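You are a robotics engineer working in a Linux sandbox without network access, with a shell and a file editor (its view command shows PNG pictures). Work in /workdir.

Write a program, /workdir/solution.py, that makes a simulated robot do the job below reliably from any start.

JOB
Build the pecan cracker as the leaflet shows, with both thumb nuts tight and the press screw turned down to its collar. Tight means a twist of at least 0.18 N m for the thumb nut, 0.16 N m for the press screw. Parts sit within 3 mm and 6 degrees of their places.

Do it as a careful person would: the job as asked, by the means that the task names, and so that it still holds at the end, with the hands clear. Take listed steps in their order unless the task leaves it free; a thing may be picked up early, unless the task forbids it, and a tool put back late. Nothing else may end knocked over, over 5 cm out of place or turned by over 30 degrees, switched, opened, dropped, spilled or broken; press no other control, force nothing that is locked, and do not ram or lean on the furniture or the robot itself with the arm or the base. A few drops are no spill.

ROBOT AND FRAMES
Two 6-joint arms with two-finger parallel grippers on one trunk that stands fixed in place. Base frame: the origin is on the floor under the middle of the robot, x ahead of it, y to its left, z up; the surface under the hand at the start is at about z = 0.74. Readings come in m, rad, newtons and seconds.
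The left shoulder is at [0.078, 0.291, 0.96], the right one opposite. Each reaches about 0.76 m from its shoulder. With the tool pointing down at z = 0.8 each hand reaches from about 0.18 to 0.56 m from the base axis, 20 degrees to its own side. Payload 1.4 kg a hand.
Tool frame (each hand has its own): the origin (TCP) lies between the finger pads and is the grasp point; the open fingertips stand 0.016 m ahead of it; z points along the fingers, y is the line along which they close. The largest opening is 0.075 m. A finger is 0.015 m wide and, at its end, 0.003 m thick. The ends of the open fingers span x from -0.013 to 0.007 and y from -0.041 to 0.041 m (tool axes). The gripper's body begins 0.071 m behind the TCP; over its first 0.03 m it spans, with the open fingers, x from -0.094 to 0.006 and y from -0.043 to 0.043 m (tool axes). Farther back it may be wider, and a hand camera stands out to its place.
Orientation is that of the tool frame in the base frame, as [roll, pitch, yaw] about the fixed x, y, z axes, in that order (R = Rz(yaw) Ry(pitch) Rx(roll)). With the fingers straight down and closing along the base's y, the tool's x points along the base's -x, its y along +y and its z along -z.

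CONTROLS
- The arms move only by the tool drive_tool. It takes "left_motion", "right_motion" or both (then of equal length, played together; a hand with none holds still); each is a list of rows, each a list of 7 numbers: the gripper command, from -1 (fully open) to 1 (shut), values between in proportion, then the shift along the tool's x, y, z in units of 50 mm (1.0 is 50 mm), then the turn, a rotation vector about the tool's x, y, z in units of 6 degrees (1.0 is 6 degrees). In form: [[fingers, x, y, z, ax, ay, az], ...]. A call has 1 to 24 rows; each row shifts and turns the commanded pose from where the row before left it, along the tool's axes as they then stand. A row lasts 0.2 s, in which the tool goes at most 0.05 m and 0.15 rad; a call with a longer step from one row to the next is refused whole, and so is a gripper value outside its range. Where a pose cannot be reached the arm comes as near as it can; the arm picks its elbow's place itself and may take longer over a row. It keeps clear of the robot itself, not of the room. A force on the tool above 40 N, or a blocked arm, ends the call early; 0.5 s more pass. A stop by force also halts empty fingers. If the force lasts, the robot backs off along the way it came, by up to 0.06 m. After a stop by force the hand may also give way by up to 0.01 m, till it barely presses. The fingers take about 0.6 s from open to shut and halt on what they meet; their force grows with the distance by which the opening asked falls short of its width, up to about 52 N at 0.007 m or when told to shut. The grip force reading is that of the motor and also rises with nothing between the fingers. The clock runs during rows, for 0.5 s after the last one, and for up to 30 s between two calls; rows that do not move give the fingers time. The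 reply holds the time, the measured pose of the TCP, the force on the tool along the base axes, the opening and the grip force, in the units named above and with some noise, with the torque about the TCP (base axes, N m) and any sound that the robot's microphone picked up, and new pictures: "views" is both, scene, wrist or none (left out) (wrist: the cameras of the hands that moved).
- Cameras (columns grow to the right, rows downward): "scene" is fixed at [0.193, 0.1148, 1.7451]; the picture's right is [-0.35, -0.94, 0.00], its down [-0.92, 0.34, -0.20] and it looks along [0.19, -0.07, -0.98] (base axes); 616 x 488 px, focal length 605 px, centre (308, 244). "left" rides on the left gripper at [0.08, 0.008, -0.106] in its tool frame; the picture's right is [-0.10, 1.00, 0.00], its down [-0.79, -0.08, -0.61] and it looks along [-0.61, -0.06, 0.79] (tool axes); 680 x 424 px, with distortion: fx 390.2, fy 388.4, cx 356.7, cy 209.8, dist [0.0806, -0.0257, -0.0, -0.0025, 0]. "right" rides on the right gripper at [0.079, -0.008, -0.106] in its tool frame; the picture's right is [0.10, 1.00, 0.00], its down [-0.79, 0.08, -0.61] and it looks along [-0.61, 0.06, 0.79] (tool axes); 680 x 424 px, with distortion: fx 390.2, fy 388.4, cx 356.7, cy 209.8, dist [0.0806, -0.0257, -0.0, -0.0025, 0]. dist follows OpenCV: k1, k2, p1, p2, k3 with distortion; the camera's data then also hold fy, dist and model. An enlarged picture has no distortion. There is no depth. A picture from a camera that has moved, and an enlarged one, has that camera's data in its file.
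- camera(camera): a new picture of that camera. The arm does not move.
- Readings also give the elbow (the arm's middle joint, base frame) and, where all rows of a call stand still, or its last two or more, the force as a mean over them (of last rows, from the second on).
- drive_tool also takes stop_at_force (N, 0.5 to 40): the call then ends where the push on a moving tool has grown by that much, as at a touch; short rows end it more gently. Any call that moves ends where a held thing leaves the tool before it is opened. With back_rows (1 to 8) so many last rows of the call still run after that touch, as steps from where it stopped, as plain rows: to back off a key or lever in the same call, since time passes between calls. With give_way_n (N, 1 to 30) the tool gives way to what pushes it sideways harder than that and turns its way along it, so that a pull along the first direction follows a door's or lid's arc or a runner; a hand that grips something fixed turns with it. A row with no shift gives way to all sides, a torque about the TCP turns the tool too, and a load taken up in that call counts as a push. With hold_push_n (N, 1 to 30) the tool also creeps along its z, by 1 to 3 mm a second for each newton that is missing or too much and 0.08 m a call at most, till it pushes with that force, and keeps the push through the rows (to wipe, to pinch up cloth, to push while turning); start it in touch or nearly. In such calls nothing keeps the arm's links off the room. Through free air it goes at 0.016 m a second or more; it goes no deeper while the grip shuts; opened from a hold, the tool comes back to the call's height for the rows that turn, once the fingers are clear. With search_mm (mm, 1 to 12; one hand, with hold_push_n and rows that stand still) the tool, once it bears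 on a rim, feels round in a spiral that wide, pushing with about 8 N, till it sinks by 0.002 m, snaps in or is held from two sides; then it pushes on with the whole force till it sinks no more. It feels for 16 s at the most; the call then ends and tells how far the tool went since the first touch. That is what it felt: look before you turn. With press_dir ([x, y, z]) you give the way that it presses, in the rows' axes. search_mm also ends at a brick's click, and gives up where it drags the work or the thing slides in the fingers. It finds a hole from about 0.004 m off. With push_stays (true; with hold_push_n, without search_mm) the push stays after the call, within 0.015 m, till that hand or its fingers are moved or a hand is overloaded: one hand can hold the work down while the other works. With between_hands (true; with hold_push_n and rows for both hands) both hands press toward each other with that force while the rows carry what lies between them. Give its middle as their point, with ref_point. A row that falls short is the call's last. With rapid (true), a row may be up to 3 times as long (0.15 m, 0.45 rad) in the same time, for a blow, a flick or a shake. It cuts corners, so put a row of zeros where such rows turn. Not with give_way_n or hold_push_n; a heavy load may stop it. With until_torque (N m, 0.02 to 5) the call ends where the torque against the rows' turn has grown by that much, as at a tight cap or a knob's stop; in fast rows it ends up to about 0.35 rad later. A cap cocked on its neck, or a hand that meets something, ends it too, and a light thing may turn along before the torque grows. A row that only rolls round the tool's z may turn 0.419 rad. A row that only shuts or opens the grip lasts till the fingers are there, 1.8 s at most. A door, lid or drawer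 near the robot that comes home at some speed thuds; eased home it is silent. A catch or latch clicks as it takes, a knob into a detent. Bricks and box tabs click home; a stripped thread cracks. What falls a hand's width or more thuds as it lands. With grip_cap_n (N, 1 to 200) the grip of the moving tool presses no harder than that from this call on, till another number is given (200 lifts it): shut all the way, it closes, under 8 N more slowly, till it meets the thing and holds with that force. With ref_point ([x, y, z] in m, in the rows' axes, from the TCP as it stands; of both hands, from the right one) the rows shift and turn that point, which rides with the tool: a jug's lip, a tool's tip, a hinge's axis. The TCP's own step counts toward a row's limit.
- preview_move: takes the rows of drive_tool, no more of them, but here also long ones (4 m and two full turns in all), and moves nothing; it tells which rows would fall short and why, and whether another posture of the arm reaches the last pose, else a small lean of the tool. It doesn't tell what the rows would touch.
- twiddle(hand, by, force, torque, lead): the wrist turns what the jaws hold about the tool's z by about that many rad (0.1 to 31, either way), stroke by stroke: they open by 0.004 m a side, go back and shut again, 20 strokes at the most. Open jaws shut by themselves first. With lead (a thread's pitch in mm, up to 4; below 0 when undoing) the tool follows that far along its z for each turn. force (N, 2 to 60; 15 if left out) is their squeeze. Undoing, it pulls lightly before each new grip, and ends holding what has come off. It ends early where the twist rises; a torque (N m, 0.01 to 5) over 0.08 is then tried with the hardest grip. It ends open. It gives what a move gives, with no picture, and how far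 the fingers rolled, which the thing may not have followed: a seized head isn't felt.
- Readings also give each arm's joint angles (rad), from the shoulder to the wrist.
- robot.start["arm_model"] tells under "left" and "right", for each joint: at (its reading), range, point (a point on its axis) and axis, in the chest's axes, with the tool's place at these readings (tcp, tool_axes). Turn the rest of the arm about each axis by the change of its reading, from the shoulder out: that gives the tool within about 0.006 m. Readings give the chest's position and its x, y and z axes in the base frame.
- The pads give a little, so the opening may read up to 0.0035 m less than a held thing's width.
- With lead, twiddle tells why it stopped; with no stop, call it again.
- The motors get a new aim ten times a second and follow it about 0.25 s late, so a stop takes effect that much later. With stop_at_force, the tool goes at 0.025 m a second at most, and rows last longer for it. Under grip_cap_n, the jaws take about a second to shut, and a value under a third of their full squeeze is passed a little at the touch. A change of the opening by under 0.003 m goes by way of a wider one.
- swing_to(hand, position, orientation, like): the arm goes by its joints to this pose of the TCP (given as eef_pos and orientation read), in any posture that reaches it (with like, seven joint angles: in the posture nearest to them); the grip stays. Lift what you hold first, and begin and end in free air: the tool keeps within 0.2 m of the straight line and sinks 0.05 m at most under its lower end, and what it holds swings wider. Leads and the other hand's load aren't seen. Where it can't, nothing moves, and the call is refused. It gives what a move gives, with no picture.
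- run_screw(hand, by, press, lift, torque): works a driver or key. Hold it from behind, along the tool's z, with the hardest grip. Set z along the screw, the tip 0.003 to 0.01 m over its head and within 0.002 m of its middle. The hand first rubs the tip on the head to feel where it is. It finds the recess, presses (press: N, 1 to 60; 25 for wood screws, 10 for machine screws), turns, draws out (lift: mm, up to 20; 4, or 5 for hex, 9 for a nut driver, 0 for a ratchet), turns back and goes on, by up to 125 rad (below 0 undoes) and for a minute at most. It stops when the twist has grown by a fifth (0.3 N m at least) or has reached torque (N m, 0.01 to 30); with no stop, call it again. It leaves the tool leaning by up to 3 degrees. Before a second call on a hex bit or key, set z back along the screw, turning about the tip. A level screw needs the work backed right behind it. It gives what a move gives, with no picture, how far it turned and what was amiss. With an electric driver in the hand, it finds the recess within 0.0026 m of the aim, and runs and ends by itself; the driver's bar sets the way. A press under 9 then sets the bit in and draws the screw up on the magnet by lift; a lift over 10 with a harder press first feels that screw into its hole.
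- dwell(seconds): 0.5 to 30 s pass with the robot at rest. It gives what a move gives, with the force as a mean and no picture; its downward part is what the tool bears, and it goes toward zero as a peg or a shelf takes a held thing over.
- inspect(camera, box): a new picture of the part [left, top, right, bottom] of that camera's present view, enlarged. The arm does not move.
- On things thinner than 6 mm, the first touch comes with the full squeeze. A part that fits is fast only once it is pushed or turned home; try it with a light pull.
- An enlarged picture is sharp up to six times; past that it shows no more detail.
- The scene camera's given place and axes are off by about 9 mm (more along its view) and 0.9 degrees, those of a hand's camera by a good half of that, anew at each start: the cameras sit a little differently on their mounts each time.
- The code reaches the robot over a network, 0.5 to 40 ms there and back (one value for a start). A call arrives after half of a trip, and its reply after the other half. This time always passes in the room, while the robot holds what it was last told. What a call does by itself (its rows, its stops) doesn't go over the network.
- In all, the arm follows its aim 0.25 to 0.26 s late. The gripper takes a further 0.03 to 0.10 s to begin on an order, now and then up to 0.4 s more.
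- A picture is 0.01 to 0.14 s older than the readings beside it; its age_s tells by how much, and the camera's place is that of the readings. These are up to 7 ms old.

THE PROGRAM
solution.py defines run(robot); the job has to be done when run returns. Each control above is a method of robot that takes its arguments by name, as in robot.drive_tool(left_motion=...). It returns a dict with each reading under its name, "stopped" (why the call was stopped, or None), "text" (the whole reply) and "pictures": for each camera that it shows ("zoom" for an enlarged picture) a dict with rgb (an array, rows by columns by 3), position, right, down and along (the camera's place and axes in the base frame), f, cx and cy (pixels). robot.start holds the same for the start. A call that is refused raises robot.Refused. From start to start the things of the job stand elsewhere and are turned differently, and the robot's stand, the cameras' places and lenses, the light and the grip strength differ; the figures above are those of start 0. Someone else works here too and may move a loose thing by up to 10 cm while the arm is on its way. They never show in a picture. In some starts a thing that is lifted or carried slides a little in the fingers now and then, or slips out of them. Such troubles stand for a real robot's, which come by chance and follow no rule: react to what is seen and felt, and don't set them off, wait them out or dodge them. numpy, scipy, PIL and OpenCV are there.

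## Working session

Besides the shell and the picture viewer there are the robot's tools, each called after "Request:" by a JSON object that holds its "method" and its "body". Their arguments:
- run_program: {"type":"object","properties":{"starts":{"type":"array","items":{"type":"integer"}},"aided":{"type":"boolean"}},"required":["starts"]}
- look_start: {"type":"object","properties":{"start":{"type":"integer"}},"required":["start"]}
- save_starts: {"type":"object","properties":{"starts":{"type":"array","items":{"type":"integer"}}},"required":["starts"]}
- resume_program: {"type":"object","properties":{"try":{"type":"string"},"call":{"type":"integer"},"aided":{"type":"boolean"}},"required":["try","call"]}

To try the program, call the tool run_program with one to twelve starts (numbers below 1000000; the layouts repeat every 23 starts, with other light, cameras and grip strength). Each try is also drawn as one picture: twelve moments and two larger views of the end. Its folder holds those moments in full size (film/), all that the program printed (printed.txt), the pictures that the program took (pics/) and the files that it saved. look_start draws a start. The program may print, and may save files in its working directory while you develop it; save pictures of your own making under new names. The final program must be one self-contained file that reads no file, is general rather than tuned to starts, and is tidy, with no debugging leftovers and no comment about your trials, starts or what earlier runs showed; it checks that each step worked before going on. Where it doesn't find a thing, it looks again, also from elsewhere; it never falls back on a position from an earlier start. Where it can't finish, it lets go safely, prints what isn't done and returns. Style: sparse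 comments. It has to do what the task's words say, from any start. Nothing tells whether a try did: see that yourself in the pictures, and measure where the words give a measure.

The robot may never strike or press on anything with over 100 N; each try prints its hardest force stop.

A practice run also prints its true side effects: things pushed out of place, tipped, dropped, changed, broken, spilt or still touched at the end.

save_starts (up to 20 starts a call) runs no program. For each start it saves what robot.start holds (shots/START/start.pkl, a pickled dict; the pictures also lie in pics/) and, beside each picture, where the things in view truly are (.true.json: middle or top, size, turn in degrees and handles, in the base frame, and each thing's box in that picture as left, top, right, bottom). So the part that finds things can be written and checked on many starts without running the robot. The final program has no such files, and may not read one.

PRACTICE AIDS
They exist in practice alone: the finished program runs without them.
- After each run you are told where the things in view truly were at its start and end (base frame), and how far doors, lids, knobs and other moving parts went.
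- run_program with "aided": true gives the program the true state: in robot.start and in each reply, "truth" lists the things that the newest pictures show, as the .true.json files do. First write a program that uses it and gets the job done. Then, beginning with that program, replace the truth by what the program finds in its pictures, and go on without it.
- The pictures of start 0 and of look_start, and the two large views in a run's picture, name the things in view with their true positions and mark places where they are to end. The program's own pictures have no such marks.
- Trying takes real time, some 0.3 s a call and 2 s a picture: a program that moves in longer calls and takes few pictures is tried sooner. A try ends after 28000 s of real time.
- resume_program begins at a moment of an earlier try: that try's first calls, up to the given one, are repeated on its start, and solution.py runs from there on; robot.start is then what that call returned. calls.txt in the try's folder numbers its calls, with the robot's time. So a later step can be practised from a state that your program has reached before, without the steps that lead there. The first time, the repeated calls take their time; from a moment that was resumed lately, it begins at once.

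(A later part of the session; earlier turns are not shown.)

Request:
{"method": "run_program", "body": {"starts": [0,2,3,7], "aided": true}}

```text
start 0: the program ran to its end; ended at 342 s after 207 calls; force stops 0; side effects: none; picture: runs/024_start0/film.png
truly, at the start (base frame, m): cracker base middle [0.471, 0.098, 0.798], turned -101.0 degrees; anvil cup middle [0.337, 0.141, 0.753], turned 105.0 degrees; cracker bridge middle [0.448, 0.326, 0.752], turned 106.0 degrees; thumb nut middle [0.237, -0.135, 0.748], turned -167.0 degrees; thumb nut middle [0.29, -0.171, 0.748], turned -50.0 degrees; press screw middle [0.28, -0.006, 0.777], turned 147.0 degrees; oak block middle [0.405, -0.19, 0.76], turned -90.0 degrees; cracker leaflet middle [0.709, 0.162, 0.873], turned -96.0 degrees
truly, at the end (base frame, m): cracker base middle [0.471, 0.098, 0.798], turned -101.0 degrees; anvil cup middle [0.47, 0.098, 0.771], turned 149.0 degrees; cracker bridge middle [0.471, 0.098, 0.843], turned 79.0 degrees; thumb nut middle [0.237, -0.135, 0.748], turned -167.0 degrees; thumb nut middle [0.206, -0.176, 0.748], turned -56.0 degrees; press screw middle [0.28, -0.006, 0.777], turned 147.0 degrees; oak block middle [0.405, -0.19, 0.76], turned -90.0 degrees
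Setback with the first thumb nut tight: the thumb nut is not where it was
Setback with the first thumb nut tight: the thumb nut is not where it was
Setback with the first thumb nut tight: the left arm did not get there: out of reach
Setback with the first thumb nut tight: the thumb nut is not where it was
Not done: the first thumb nut tight, the second thumb nut tight, the press screw down to its collar

start 2: the program ran to its end; ended at 2646 s after 1901 calls; force stops 0; side effects: none; picture: runs/024_start2/film.png
truly, at the start (base frame, m): cracker base middle [0.449, 0.243, 0.798], turned 12.0 degrees; anvil cup middle [0.499, 0.467, 0.753], turned -67.0 degrees; cracker bridge middle [0.319, 0.405, 0.752], turned 2.0 degrees; thumb nut middle [0.273, -0.125, 0.748], turned 2.0 degrees; thumb nut middle [0.343, 0.135, 0.748], turned 100.0 degrees; press screw middle [0.5, 0.104, 0.777], turned -18.0 degrees; oak block middle [0.455, -0.09, 0.76], turned -90.0 degrees
truly, at the end (base frame, m): cracker base middle [0.449, 0.243, 0.798], turned 11.0 degrees; cracker bridge middle [0.449, 0.243, 0.843], turned -169.0 degrees; thumb nut middle [0.508, 0.255, 0.855], turned 138.0 degrees; thumb nut middle [0.391, 0.232, 0.855], turned -128.0 degrees; press screw middle [0.449, 0.243, 0.857], turned 51.0 degrees
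Setback with the bridge on the posts: the bridge sits badly in the hand
Setback with the press screw down to its collar: the press screw does not slide home
Setback with the press screw down to its collar: the press screw binds before it is down
Setback with the press screw down to its collar: the press screw binds before it is down
Setback with the press screw down to its collar: the press screw binds before it is down
Not done: the press screw down to its collar

start 3: the program ran to its end; ended at 2536 s after 1795 calls; force stops 0; side effects: none; picture: runs/024_start3/film.png
truly, at the start (base frame, m): cracker base middle [0.376, -0.011, 0.798], turned -49.0 degrees; anvil cup middle [0.201, 0.083, 0.753], turned 128.0 degrees; cracker bridge middle [0.443, 0.168, 0.752], turned -139.0 degrees; thumb nut middle [0.526, -0.187, 0.748], turned -115.0 degrees; thumb nut middle [0.205, -0.056, 0.748], turned 88.0 degrees; press screw middle [0.217, -0.194, 0.777], turned 120.0 degrees; oak block middle [0.405, -0.24, 0.76], turned -90.0 degrees; cracker leaflet middle [0.639, 0.132, 0.873], turned -87.0 degrees
truly, at the end (base frame, m): cracker base middle [0.376, -0.011, 0.798], turned -49.0 degrees; anvil cup middle [0.376, -0.012, 0.771], turned 84.0 degrees; cracker bridge middle [0.376, -0.012, 0.843], turned -49.0 degrees; thumb nut middle [0.415, -0.056, 0.855], turned -23.0 degrees; thumb nut middle [0.337, 0.034, 0.855], turned 14.0 degrees; press screw middle [0.247, -0.208, 0.756], turned 100.0 degrees; oak block middle [0.405, -0.24, 0.76], turned -90.0 degrees; berry sprig middle [0.488, 0.656, 0.786], turned -90.0 degrees; gilded pecan sprig middle [0.562, 0.656, 0.786], turned -90.0 degrees
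Setback with the anvil cup in its ring: the anvil cup is not between the fingers
Setback with the anvil cup in its ring: no grip on the anvil cup leads to its place
Setback with the first thumb nut tight: the thumb nut does not come tight
Setback with the press screw down to its collar: the press screw is not between the fingers
Setback with the press screw down to its collar: the press screw was not found
Setback with the press screw down to its collar: the press screw was not found
Setback with the press screw down to its collar: the press screw was not found
Not done: the press screw down to its collar

start 7: the program ran to its end; ended at 1948 s after 1462 calls; force stops 0; side effects: cracker screw is still touched; picture: runs/024_start7/film.png
truly, at the start (base frame, m): cracker base middle [0.43, 0.136, 0.798], turned -44.0 degrees; anvil cup middle [0.321, 0.367, 0.753], turned -103.0 degrees; cracker bridge middle [0.486, 0.356, 0.752], turned 13.0 degrees; thumb nut middle [0.512, -0.017, 0.748], turned -163.0 degrees; thumb nut middle [0.363, -0.096, 0.748], turned -58.0 degrees; press screw middle [0.479, -0.102, 0.777], turned -20.0 degrees; oak block middle [0.455, -0.19, 0.76], turned -90.0 degrees
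truly, at the end (base frame, m): cracker base middle [0.43, 0.136, 0.798], turned -43.0 degrees; anvil cup middle [0.429, 0.136, 0.771], turned 155.0 degrees; cracker bridge middle [0.43, 0.135, 0.843], turned -44.0 degrees; thumb nut middle [0.386, 0.177, 0.855], turned -76.0 degrees; thumb nut middle [0.473, 0.094, 0.855], turned 55.0 degrees; press screw middle [0.226, 0.458, 0.918], turned 72.0 degrees; berry sprig middle [0.538, 0.706, 0.786], turned -90.0 degrees; oak block middle [0.455, -0.19, 0.76], turned -90.0 degrees
Setback with the anvil cup in its ring: the anvil cup is not seen in its place
Setback with the bridge on the posts: the left arm did not get there: stopped in row 8 (left hand): the held thing left the tool; the commanded pose is now the measured one
Setback with the press screw down to its collar: the press screw is not where it was
Setback with the press screw down to its collar: the press screw is not where it was
Setback with the press screw down to its collar: the base is not seen
Setback with the press screw down to its collar: the base is not seen
Not done: the press screw down to its collar
```

```bash
cd /workdir/runs/024_start0; grep -n "" trace.txt | sed -n '/fetch Cup/,$p' | cut -d: -f2- | grep -v "^ *[0-9]* *sight.*True" | cut -c1-215 | sed -n '8,95p'
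```

```text
  67    exam left Cup:0.92/120 Cup:1.00/120 OK [334.81 137.86 740.03] d [-0.92  0.13 -0.49  0.01  0.05 -0.  ] | anvil cup err [-2.17 -3.14  0.03] tilt 0 yaw 0.0
  70    exam left Cup:0.85/120 Cup:1.00/120 OK [335.35 137.4  740.56] d [ 0.53 -0.46  0.03  0.02  0.08 -0.  ] | anvil cup err [-1.63 -3.61  0.56] tilt 0 yaw -0.0
  72    settle 1.1 [-0.41 -0.38  0.24  0.12  0.24  0.11]
  73    shut 200 0.0265 52.3
  74  KEPT 74
  74  insert Grip(6.1 left p7 take-50 put-6 sw0) 0
  74   overlook left . -0.112
  79   exam left Cup:0.89/88 Cup:0.95/88 OK [440.88  95.16 894.08] d [ 1.16 -1.23 -0.17 -0.01 -0.35 -0.  ] | anvil cup err [-1.82 -0.01 -0.99] tilt 6 yaw -0.0
  81   trace 8 True [-2.14  2.72 45.39  0.37  0.15] h-7 lag [-0.5   0.88  0.58 -0.72  0.07 -0.46] F [0.7, -0.6, 1.1] T [0.02, 0.03, 0.03] w 26.5/51.9
  83   trace 4 True [-1.37  1.18 32.72  0.29  0.06] h-7 lag [-0.46  0.75  1.13 -1.08  0.49 -0.5 ] F [-1.2, -0.9, 2.0] T [0.0, 0.11, 0.06] w 26.5/51.6
  85   exam left Cup:0.84/89 Cup:1.00/89 OK [467.36  95.9  772.88] d [-0.18 -0.03  0.11 -0.16  0.19  0.  ] | anvil cup err [-1.53 -1.09 -1.12] tilt 0 yaw -0.0
  88   settle 1.6 [ 0.31 -0.33  1.01  0.16  0.29 -2.93]
  89   settle 2.1 [ 0.75  0.18  0.53  0.27  0.26 -3.06]
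  90   sink [ 0.35  0.2  23.31  0.62 -0.08] h-10 lag [-0.02  1.06 -0.13  0.12  0.02 -0.07] F [-0.4, 0.4, 1.1] T [0.03, 0.03, 0.0] w 26.5/51.6
  91   trace 3 True [-0.1   0.5  15.7   0.13 -0.01] h-7 lag [-0.35  1.1   1.03 -0.46  0.7   0.91] F [4.6, -2.1, 4.9] T [-0.05, 0.07, -0.1] w 26.5/52.3
  91   let_go left Cup
  94  inspect left Cup[ 0.  0. 18.]
  96   exam left Cup:0.93/99 Cup:0.75/120 OK [469.13  97.12 757.71] d [-0.13  0.02 -0.46 -0.11 -0.37  0.  ] | anvil cup err [-0.96 -0.85 -0.29] tilt 0 yaw 0.0
  96 mount Bridge 0
  96  KEPT 96
  96  fetch Bridge 0
  96   confirm left Bridge[446.1  322.12 740.39] 0.231
  96    overlook left . 0.231 Bridge[446.1  322.12 740.39]
 100    exam left Bridge:0.98/220 Bridge:0.97/220 OK [444.72 327.3  738.67] d [-1.37  5.18 -1.72  0.11  0.05 -0.05] | cracker bridge err [-3.27  1.28 -1.33] tilt 0 yaw -0.7
 100    survey left .
 102   plan Grip(1.2 left p14 take14 put-13 sw0)
 102   pick Bridge[444.72 327.3  740.39] Grip(1.2 left p14 take14 put-13 sw0)
 107    exam left Bridge:0.94/219 Bridge:0.90/219 OK [444.21 327.15 738.41] d [-0.52 -0.15 -1.98  0.26  0.25  0.12] | cracker bridge err [-3.74  1.09 -1.59] tilt 0 yaw -0.6
 110    exam left Bridge:0.86/209 Bridge:0.86/209 OK [444.86 326.54 738.33] d [ 0.66 -0.6  -2.07  0.43  0.3   0.14] | cracker bridge err [-3.07  0.45 -1.68] tilt 0 yaw -0.5
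 112    settle 1.1 [-0.64  0.    0.02 -0.25  0.04 -0.13]
 113    shut 200 0.0284 52.2
 114  KEPT 114
 114  insert Grip(1.2 left p14 take14 put-13 sw0) 0
 114   overlook left . -0.221
 119   exam left Bridge:0.85/199 Bridge:0.84/198 OK [438.55 103.1  889.64] d [ 0.05  0.25 -1.8   0.84  0.75 -0.03] | cracker bridge err [-0.58 -0.75  0.26] tilt 14 yaw -0.4
 125   exam left Bridge:0.84/198 Bridge:0.81/199 OK [465.06  99.19 857.47] d [ 0.19 -0.11  0.04 -0.36 -0.74  0.02] | cracker bridge err [-1.82  0.16 -0.53] tilt 0 yaw -0.3
 130   settle 1.3 [-0.21  0.44 -0.22 -0.16 -0.13  0.18]
 131   settle 1.2 [-0.33  0.33 -0.2  -0.15 -0.13  0.12]
 132   sink [  0.3    0.92 114.09   0.11   0.05] h-13 lag [ 0.06  1.22 -0.12 -0.2   0.09 -0.09] F [-0.2, 0.1, 0.4] T [0.0, 0.03, 0.03] w 28.4/52.2
 133   trace 12 True [-0.65  0.81 89.59  0.07 -0.11] h-13 lag [ 0.05  1.69  1.11 -0.87 -0.07 -0.26] F [2.6, -1.3, 6.4] T [0.13, 0.12, 0.02] w 28.4/51.9
 133   let_go left Bridge
 136  inspect left Bridge[ 0.   0.  90.5]
 138   exam left Bridge:0.87/183 Bridge:0.87/183 OK [469.35  96.77 830.25] d [ 0.33 -0.58 -0.47 -0.01  0.27  0.2 ] | cracker bridge err [-1.6  -1.23 -0.75] tilt 0 yaw -0.2
 138 mount Nut -0.060
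 138  KEPT 138
 138  fetch Nut -0.060
 138   confirm left Nut[ 283.38 -176.03  740.5 ] -1.132
 138    overlook left . -1.132 Nut[ 283.38 -176.03  740.5 ]
 141    exam left Cup:0.51/120 Nut:0.89/208 Cup:0.30/120 Nut:0.92/208 OK [ 287.95 -175.81  747.39] d [ 4.57  0.22  6.9  -0.01  0.05  0.5 ] | thumb nut err [-2.04 -4.81  7.89] tilt 0 yaw 1.9
 141    survey left .
 143   plan Grip(4.1 left p14 take-64 put57 sw180)
 143   pick Nut[ 287.95 -175.81  740.5 ] Grip(4.1 left p14 take-64 put57 sw180)
 148    exam left Nut:0.07/201 Nut:0.01/207 NO [ 304.93 -185.98  740.55] d [ 16.97 -10.17   0.05   0.     0.     3.  ] | thumb nut err [ 67.93 -50.98   1.05] tilt 0 yaw 1.9
 148    TROUBLE the thumb nut is not where it was
 148 recover
 151 mount Nut -0.060
 151  KEPT 151
 151  fetch Nut -0.060
 151   confirm left Nut[ 231.99 -135.87  740.5 ] -1.544
 151    overlook left . -1.544 Nut[ 231.99 -135.87  740.5 ]
 154    exam left Cup:0.53/120 Nut:0.94/210 Cup:0.33/120 Nut:0.92/209 OK [ 234.76 -139.53  745.6 ] d [ 2.76 -3.66  5.1  -0.08  0.08  0.43] | thumb nut err [-2.23 -4.52  6.1 ] tilt 0 yaw 1.9
 154    survey left .
 155     exam left Cup:0.48/120 Nut:0.95/209 Cup:0.38/120 Nut:0.89/208 OK [ 203.11 -181.63  745.35] d [ 0.88  2.38  5.13 -0.03  0.05  6.07] | thumb nut err [-2.88 -5.63  5.85] tilt 0 yaw 2.1
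 157   plan Grip(5.4 left p14 take-88 put57 sw180)
 157   pick Nut[ 234.76 -139.53  740.5 ] Grip(5.4 left p14 take-88 put57 sw180)
 162    exam left Nut:0.87/208 Nut:0.94/207 OK [ 235.8  -138.82  747.15] d [ 1.04  0.71  6.65 -0.1   0.09 15.21] | thumb nut err [-1.19 -3.81  7.65] tilt 0 yaw 2.1
 165    exam left Nut:0.25/205 Nut:0.29/205 NO [ 236.15 -138.07  740.03] d [ 0.35  0.76 -0.47 -0.01  0.01  3.49] | thumb nut err [-0.85 -3.07  0.53] tilt 0 yaw 5.6
 165    TROUBLE the thumb nut is not where it was
 165 recover
 168 mount Nut -0.060
 168  KEPT 168
 168  fetch Nut -0.060
 168   confirm right Nut[ 203.11 -181.63  740.22] 0.690
 168    overlook right . 0.690 Nut[ 203.11 -181.63  740.22]
 173    exam right Cup:0.53/120 Nut:0.93/213 Cup:0.35/120 Nut:0.94/214 OK [ 203.32 -174.25  744.94] d [ 0.21  7.38  4.72 -0.01 -0.02 15.3 ] | thumb nut err [-2.69  1.75  5.44] tilt 0 yaw 2.4
 173    survey right .
 174     exam right Cup:0.48/120 Nut:0.96/209 Cup:0.30/120 Nut:0.95/209 OK [ 234.62 -132.64  744.68] d [-1.09 -1.52  4.46  0.01 -0.03  0.28] | thumb nut err [-2.39  2.36  5.18] tilt 0 yaw 2.3
 174   plan None
 174   relay Nut[ 203.32 -174.25  740.22] T[457.  39. 854.]
 176    plan Grip(6.2 left p-8 take17 put30 sw0)
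 176    pick Nut[ 203.32 -174.25  740.22] Grip(6.2 left p-8 take17 put30 sw0)
 185      REACH drive_tool ["left hand out of reach, approached as far as the arm can: row 2 (row 2: the arm would meet the robot's body; short by 0.006 m and 0.017 rad)"]
 186      TROUBLE the left arm did not get there: out of reach
 186 recover
 189 mount Nut -0.060
 189  KEPT 189
 189  fetch Nut -0.060
 189   confirm left Nut[ 234.62 -132.64  740.22] -1.536
```

```bash
cd /workdir/runs/024_start2; grep -n "mount\|TROUBLE\|SOUND" trace.txt | cut -c1-120 | tr '\n' ';'; echo; sed -n '/fetch Bridge/,/mount Nut 0.060/p' trace.txt | grep -v "sight.*True\|KEPT\|overlook\|survey\|settle\|shut" | cut -c1-200 | head -60
```

```text
1:   2 mount Cup 0;74:  96 mount Bridge 0;94: 125   TROUBLE the bridge sits badly in the hand;96: 126 mount Bridge 0;116: 150 mount Nut -0.060;155: 204    STOPPED drive_tool stopped in row 4 (left hand): the torque grew by the amount asked; the commanded pose is ;165: 235    STOPPED drive_tool stopped in row 12 (left hand): the torque grew by the amount asked; the commanded pose is;175: 263    STOPPED drive_tool stopped in row 15 (left hand): the torque grew by the amount asked; the commanded pose is;185: 292    STOPPED drive_tool stopped in row 11 (left hand): the torque grew by the amount asked; the commanded pose is;195: 321    STOPPED drive_tool stopped in row 16 (left hand): the torque grew by the amount asked; the commanded pose is;208: 356    STOPPED drive_tool stopped in row 14 (left hand): the torque grew by the amount asked; the commanded pose is;221: 387    STOPPED drive_tool stopped in row 14 (left hand): the torque grew by the amount asked; the commanded pose is;231: 417    STOPPED drive_tool stopped in row 4 (left hand): the torque grew by the amount asked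; the commanded pose is ;244: 447    STOPPED drive_tool stopped in row 9 (left hand): the torque grew by the amount asked; the commanded pose is ;254: 474    STOPPED drive_tool stopped in row 7 (left hand): the torque grew by the amount asked; the commanded pose is ;267: 506    STOPPED drive_tool stopped in row 14 (left hand): the torque grew by the amount asked; the commanded pose is;286: 550    STOPPED drive_tool stopped in row 8 (left hand): the torque grew by the amount asked; the commanded pose is ;296: 578    STOPPED drive_tool stopped in row 5 (left hand): the torque grew by the amount asked; the commanded pose is ;309: 609    STOPPED drive_tool stopped in row 14 (left hand): the torque grew by the amount asked; the commanded pose is;319: 637    STOPPED drive_tool stopped in row 5 (left hand): the torque grew by the amount asked; the commanded pose is ;332: 667    STOPPED drive_tool stopped in row 5 (left hand): the torque grew by the amount asked; the commanded pose is ;342: 696    STOPPED drive_tool stopped in row 5 (left hand): the torque grew by the amount asked; the commanded pose is ;358: 734    STOPPED drive_tool stopped in row 6 (left hand): the torque grew by the amount asked; the commanded pose is ;368: 762    STOPPED drive_tool stopped in row 7 (left hand): the torque grew by the amount asked; the commanded pose is ;380: 781 mount Nut 0.060;423: 847    STOPPED drive_tool stopped in row 6 (left hand): the torque grew by the amount asked; the commanded pose is ;433: 875    STOPPED drive_tool stopped in row 8 (left hand): the torque grew by the amount asked; the commanded pose is ;443: 903    STOPPED drive_tool stopped in row 14 (left hand): the torque grew by the amount asked; the commanded pose is;453: 933    STOPPED drive_tool stopped in row 13 (left hand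): the torque grew by the amount asked; the commanded pose is;463: 963    STOPPED drive_tool stopped in row 8 (left hand): the torque grew by the amount asked; the commanded pose is ;473: 991    STOPPED drive_tool stopped in row 10 (left hand): the torque grew by the amount asked; the commanded pose is;483:1020    STOPPED drive_tool stopped in row 21 (left hand): the torque grew by the amount asked; the commanded pose is;493:1050    STOPPED drive_tool stopped in row 14 (left hand): the torque grew by the amount asked; the commanded pose is;503:1080    STOPPED drive_tool stopped in row 15 (left hand): the torque grew by the amount asked; the commanded pose is;513:1111    STOPPED drive_tool stopped in row 5 (left hand): the torque grew by the amount asked; the commanded pose is ;523:1140    STOPPED drive_tool stopped in row 23 (left hand): the torque grew by the amount asked; the commanded pose is;533:1167    STOPPED drive_tool stopped in row 7 (left hand): the torque grew by the amount asked; the commanded pose is ;543:1196    STOPPED drive_tool stopped in row 7 (left hand): the torque grew by the amount asked; the commanded pose is ;553:1225    STOPPED drive_tool stopped in row 13 (left hand): the torque grew by the amount asked; the commanded pose is;563:1253    STOPPED drive_tool stopped in row 7 (left hand): the torque grew by the amount asked; the commanded pose is ;573:1281    STOPPED drive_tool stopped in row 5 (left hand): the torque grew by the amount asked; the commanded pose is ;583:1310    STOPPED drive_tool stopped in row 20 (left hand): the torque grew by the amount asked; the commanded pose is;605:1362    STOPPED drive_tool stopped in row 5 (left hand): the torque grew by the amount asked; the commanded pose is ;617:1378 mount Screw 0;644:1418   TROUBLE the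 press screw does not slide home;646:1420 mount Screw 0;671:1456    STOPPED drive_tool stopped in row 4 (left hand): the torque grew by the amount asked; the commanded pose is ;684:1493    STOPPED drive_tool stopped in row 14 (left hand): the torque grew by the amount asked; the commanded pose is;700:1529    STOPPED drive_tool stopped in row 4 (left hand): the torque grew by the amount asked; the commanded pose is ;716:1566    STOPPED drive_tool stopped in row 17 (left hand): the torque grew by the amount asked; the commanded pose is;729:1605    STOPPED drive_tool stopped in row 12 (left hand): the torque grew by the amount asked; the commanded pose is;739:1633    STOPPED drive_tool stopped in row 18 (left hand): the torque grew by the amount asked; the commanded pose is;755:1672    STOPPED drive_tool stopped in row 24 (left hand): the torque grew by the amount asked; the commanded pose is;768:1707    STOPPED drive_tool stopped in row 13 (left hand): the torque grew by the amount asked; the commanded pose is;778:1735    STOPPED drive_tool stopped in row 17 (left hand): the torque grew by the amount asked; the commanded pose is;788:1766    STOPPED drive_tool stopped in row 8 (left hand): the torque grew by the amount asked; the commanded pose is ;798:1795    STOPPED drive_tool stopped in row 6 (left hand): the torque grew by the amount asked; the commanded pose is ;808:1823    STOPPED drive_tool stopped in row 9 (left hand): the torque grew by the amount asked; the commanded pose is ;820:1839  TROUBLE the press screw binds before it is down;822:1842 mount Screw 0;831:1852    STOPPED drive_tool stopped in row 5 (left hand): the torque grew by the amount asked; the commanded pose is ;843:1867  TROUBLE the press screw binds before it is down;845:1870 mount Screw 0;854:1880    STOPPED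 drive_tool stopped in row 4 (left hand): the torque grew by the amount asked; the commanded pose is ;866:1897  TROUBLE the press screw binds before it is down;
  96  fetch Bridge 0
  96   confirm left Bridge[318.29 407.53 739.95] 1.616
 100    exam left Bridge:0.85/220 Bridge:0.89/220 OK [319.36 408.43 739.85] d [ 1.07  0.91 -0.11  0.08 -0.03 -0.41] | cracker bridge err [ 0.35  3.42 -0.15] tilt 0 yaw -0.4
 101     exam left Cup:0.26/120 Nut:0.22/208 Cup:0.20/120 Nut:0.21/209 NO [322.87 407.66 738.51] d [ 1.22 -2.59 -0.54 -0.01 -0.02  3.15] | cracker bridge err [ 3.87  2.66 -4.99] tilt 0 yaw 1.2
 103   plan Grip(1.8 left p14 take93 put283 sw0)
 103   pick Bridge[319.36 408.43 739.95] Grip(1.8 left p14 take93 put283 sw0)
 108    exam left Bridge:0.72/218 Bridge:0.74/218 OK [317.88 407.74 740.19] d [-1.47 -0.69  0.24 -0.05 -0.02 -0.22] | cracker bridge err [-1.12  2.75  0.19] tilt 0 yaw -0.6
 111    exam left Bridge:0.66/209 Bridge:0.64/209 OK [318.13 407.85 739.94] d [ 0.25  0.11 -0.01 -0.06 -0.05  0.15] | cracker bridge err [-0.88  2.87 -0.06] tilt 0 yaw -0.5
 118  insert Grip(1.8 left p14 take93 put283 sw0) 0
 124   exam left Bridge:0.27/196 Bridge:0.32/197 NO [443.35 271.32 880.98] d [-0.46 -0.47 -0.78 -0.12 -0.5   2.58] | cracker bridge err [-0.73  1.63 -0.36] tilt 12 yaw 9.7
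 125   exam left Bridge:0.27/205 Bridge:0.30/202 NO [442.69 276.03 881.55] d [-1.11  4.24 -0.2   0.64  0.53 -2.05] | cracker bridge err [-1.4   6.11  0.15] tilt 12 yaw 5.1
 125   TROUBLE the bridge sits badly in the hand
 125 recover
 126 mount Bridge 0
 126  insert Grip(1.8 left p14 take93 put283 sw0) 0
 130   exam left Bridge:0.30/196 Bridge:0.70/198 OK [446.92 269.78 880.18] d [-0.24 -1.35 -1.77 -1.06  1.41 -6.87] | cracker bridge err [-0.36  0.18 -1.13] tilt 11 yaw 0.2
 136   exam left Bridge:0.74/197 Bridge:0.63/197 OK [447.28 242.61 858.52] d [ 0.02 -0.05 -0.01 -0.49 -0.03 -0.07] | cracker bridge err [-0.65  0.65 -1.48] tilt 1 yaw 0.3
 141   sink [ -0.98  -0.31 109.99  -1.81   0.27] h-70 lag [ 0.06  0.79 -0.18  0.16 -0.03 -0.06] F [-0.3, 0.0, -0.5] T [0.0, -0.02, 0.02] w 27.6/59.3
 142   trace 12 True [ -1.21  -0.01 104.42   0.18   0.08] h-71 lag [ 0.01  2.89  2.98 -3.91  0.83 -0.56] F [2.5, -0.5, 16.2] T [-0.1, 0.43, 0.0] w 27.6/59.0
 144    STOPPED drive_tool stopped in row 4 (left hand): it sank and bears again, or is held from two sides; the commanded pose is now the measured one
 145   feel_way_in [-0.24 -0.79 91.28 -1.    0.6 ] h-71 lag [ 0.13 -0.54 -0.03 -0.06  0.05 -0.09] F [1.6, -0.7, -0.2] T [0.03, -0.11, 0.0] w 27.6/59.0
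 145   let_go left Bridge
 148  inspect left Bridge[ 0.   0.  90.5]
 150   exam left Bridge:0.78/188 Bridge:0.79/183 OK [448.21 242.67 829.21] d [-0.19 -0.56 -0.35  0.38  0.2  -0.59] | cracker bridge err [ 0.25 -0.41 -1.79] tilt 0 yaw 0.1
 150 mount Nut -0.060
 150  fetch Nut -0.060
 150   confirm left Nut[341.85 136.7  739.91] -1.224
 153    exam left Cup:0.38/120 Nut:0.87/210 Cup:0.34/120 Nut:0.91/209 OK [343.32 132.97 739.03] d [ 1.47 -3.73 -0.88 -0.   -0.03  0.13] | thumb nut err [ 0.32 -2.03 -0.47] tilt 0 yaw 1.5
 155   plan Grip(4.2 left p7 take-71 put78 sw180)
 155   pick Nut[343.32 132.97 739.91] Grip(4.2 left p7 take-71 put78 sw180)
 160    exam left Nut:0.76/207 Nut:0.95/207 OK [342.12 133.98 740.02] d [-1.2   1.02  0.11 -0.04  0.02  0.13] | thumb nut err [-0.88 -1.01  0.52] tilt 0 yaw 1.7
 163    exam left Nut:0.77/206 Nut:0.96/206 OK [342.37 134.23 740.86] d [ 0.25  0.24  0.94 -0.15 -0.05  0.14] | thumb nut err [-0.64 -0.75  1.36] tilt 0 yaw 1.8
 168  insert Grip(4.2 left p7 take-71 put78 sw180) -0.060
 174   exam left Nut:0.82/171 Nut:0.94/170 OK [403.49 203.72 883.23] d [ 0.33  1.29  0.47  0.83 -0.47 -0.72] | thumb nut err [-0.59  1.13 -1.29] tilt 4 yaw 1.8
 180   exam left Nut:0.64/171 Nut:0.87/169 OK [389.49 230.21 861.62] d [-0.11 -0.27  0.24 -0.26  0.26 -0.  ] | thumb nut err [-1.45  0.21 -0.89] tilt 1 yaw 2.2
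 184   sink [-60.53  -0.   114.73   1.94  -0.46] h80 lag [ 0.09  1.15 -0.16 -0.03  0.23 -0.  ] F [-3.3, 2.2, 0.7] T [-0.4, -0.64, 0.01] w 26.5/59.0
 185   trace 1 True [-60.19  -0.06 114.74  -0.17  -0.21] h78 lag [-0.36 -1.37  1.19 -1.12 -0.49 -1.23] F [5.8, -2.2, 0.9] T [0.21, 0.36, 0.09] w 26.5/58.7
 185   start_thread left Nut[-60.    0.  113.5] T[389. 229. 873.] 3.142
 187    trace 22 True [-60.16  -0.77 114.11  -0.27  -0.29] h-102 lag [ 0.66 -0.98  1.08  0.74 -0.98 -0.9 ] F [5.9, 1.0, 0.5] T [-0.24, -0.22, 0.1] w 26.5/58.9
 188    trace 4 True [-60.34   0.19 114.66  -0.13  -0.14] h-102 lag [-0.22 -2.44 -1.99  1.94  0.88 -0.13] F [-0.6, -0.8, -11.2] T [0.06, -0.26, 0.03] w 26.5/59.2
 189    trace 1 True [-60.04  -0.48 113.98  -0.15  -0.23] h-102 lag [ 0.65  1.3  -0.9  -0.28  0.14 -0.6 ] F [-4.6, 2.6, 0.2] T [-0.07, -0.04, 0.02] w 26.5/59.2
 189   let_go left Nut
 192  tighten Nut[-60.    0.  113.5]
 193   plan Grip(3.3 left p14 take78 put78 sw180)
 198   inspect left Nut[-60.    0.  113.5]
 200    exam left Nut:0.68/206 Nut:0.89/206 OK [388.86 230.95 853.12] d [-0.66 -0.11  0.6  -0.21  0.02 -4.02] | thumb nut err [-1.13 -0.02 -0.38] tilt 0 yaw 1.7
 204    STOPPED drive_tool stopped in row 4 (left hand): the torque grew by the amount asked; the commanded pose is now the measured one
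 205   trace 22 False [-61.51  -1.49 134.23] h69 lag [ 0.08 -0.54 -0.09 -0.2   0.04 -0.88] F [0.7, -1.3, 0.3] T [0.15, 0.29, 0.07] w 26.8/28.1
 207   inspect left Nut[-60.     0.   114.07]
 209    exam left Nut:0.67/204 Nut:0.85/204 OK [389.22 230.69 852.93] d [-0.31 -0.37 -0.19 -0.72  0.53 -0.81] | thumb nut err [-0.7  -0.2  -0.57] tilt 0 yaw 2.1
 228   pull False idle 0.10 [0.14, 0.1, 0.06, 0.12, 0.1, 0.09]
 235    STOPPED drive_tool stopped in row 12 (left hand): the torque grew by the amount asked; the commanded pose is now the measured one
 236   trace 22 False [-63.09   0.88 133.15] h-5 lag [-0.   -0.25 -0.16 -0.04 -0.08 -0.68] F [1.9, -0.9, -0.2] T [0.09, 0.06, 0.05] w 26.8/27.1
 238   inspect left Nut[-60.     0.   113.54]
 240    exam left Nut:0.72/206 Nut:0.83/207 OK [389.19 231.24 852.54] d [-0.4   0.19 -0.02 -0.35  1.43  1.03] | thumb nut err [-0.6   0.3  -0.96] tilt 0 yaw 2.5
 257   pull False idle 0.10 [0.1, 0.09, 0.08, 0.12, 0.06, 0.13]
 263    STOPPED drive_tool stopped in row 15 (left hand): the torque grew by the amount asked; the commanded pose is now the measured one
 264   trace 23 False [-62.44   1.55 134.82] h-23 lag [ 0.03 -0.23 -0.1  -0.06 -0.08 -0.77] F [1.0, -0.1, 0.9] T [0.05, -0.03, 0.06] w 26.1/26.9
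 266   inspect left Nut[-60.    0.  113.1]
 268    exam left Nut:0.75/208 Nut:0.82/206 OK [389.08 231.21 852.24] d [-0.51  0.13  0.11 -0.37  1.48  0.07] | thumb nut err [-0.7   0.26 -0.27] tilt 0 yaw 1.2
```

```bash
cd /workdir; ls; ls dev; wc -l dev/a_math.py dev/b_view.py dev/c_arm.py dev/d_plan.py dev/e_job.py dev/x_dev.py; cat dev/mk.sh; nproc
```

```text
dev
pics
runs
shots
solution.py
start0
a_math.py
b_view.py
c_arm.py
cal.pkl
d_plan.py
data.py
dbg.py
e1.py
e10.py
e11.py
e12.py
e13.py
e14.py
e2.py
e3.py
e4.py
e5.py
e6.py
e7.py
e8.py
e9.py
e_job.py
ex.py
kin0.py
lay.py
layouts.pkl
ld.py
lib0.py
lib1.py
mk.sh
mont.py
old_b_view.py
old_c_arm.py
plot.py
t1.py
t10.py
t11.py
t12.py
t13.py
t14.py
t15.py
t16.py
t17.py
t18.py
t19.py
t2.py
t20.py
t21.py
t22.py
t23.py
t24.py
t25.py
t26.py
t27.py
t28.py
t29.py
t3.py
t30.py
t31.py
t32.py
t33.py
t4.py
t5.py
t6.py
t7.py
t8.py
t9.py
vis0.py
ws.py
x_dev.py
y_exp.py
  150 dev/a_math.py
  476 dev/b_view.py
  349 dev/c_arm.py
  226 dev/d_plan.py
  448 dev/e_job.py
  110 dev/x_dev.py
 1759 total
#!/bin/bash
cd /workdir/dev; cat a_math.py b_view.py c_arm.py d_plan.py e_job.py "$@" > ../solution.py; python3 -m pyflakes ../solution.py 2>/dev/null | head; python3 -c "import ast;ast.parse(open('/workdir/solution.py').read())"
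2
```

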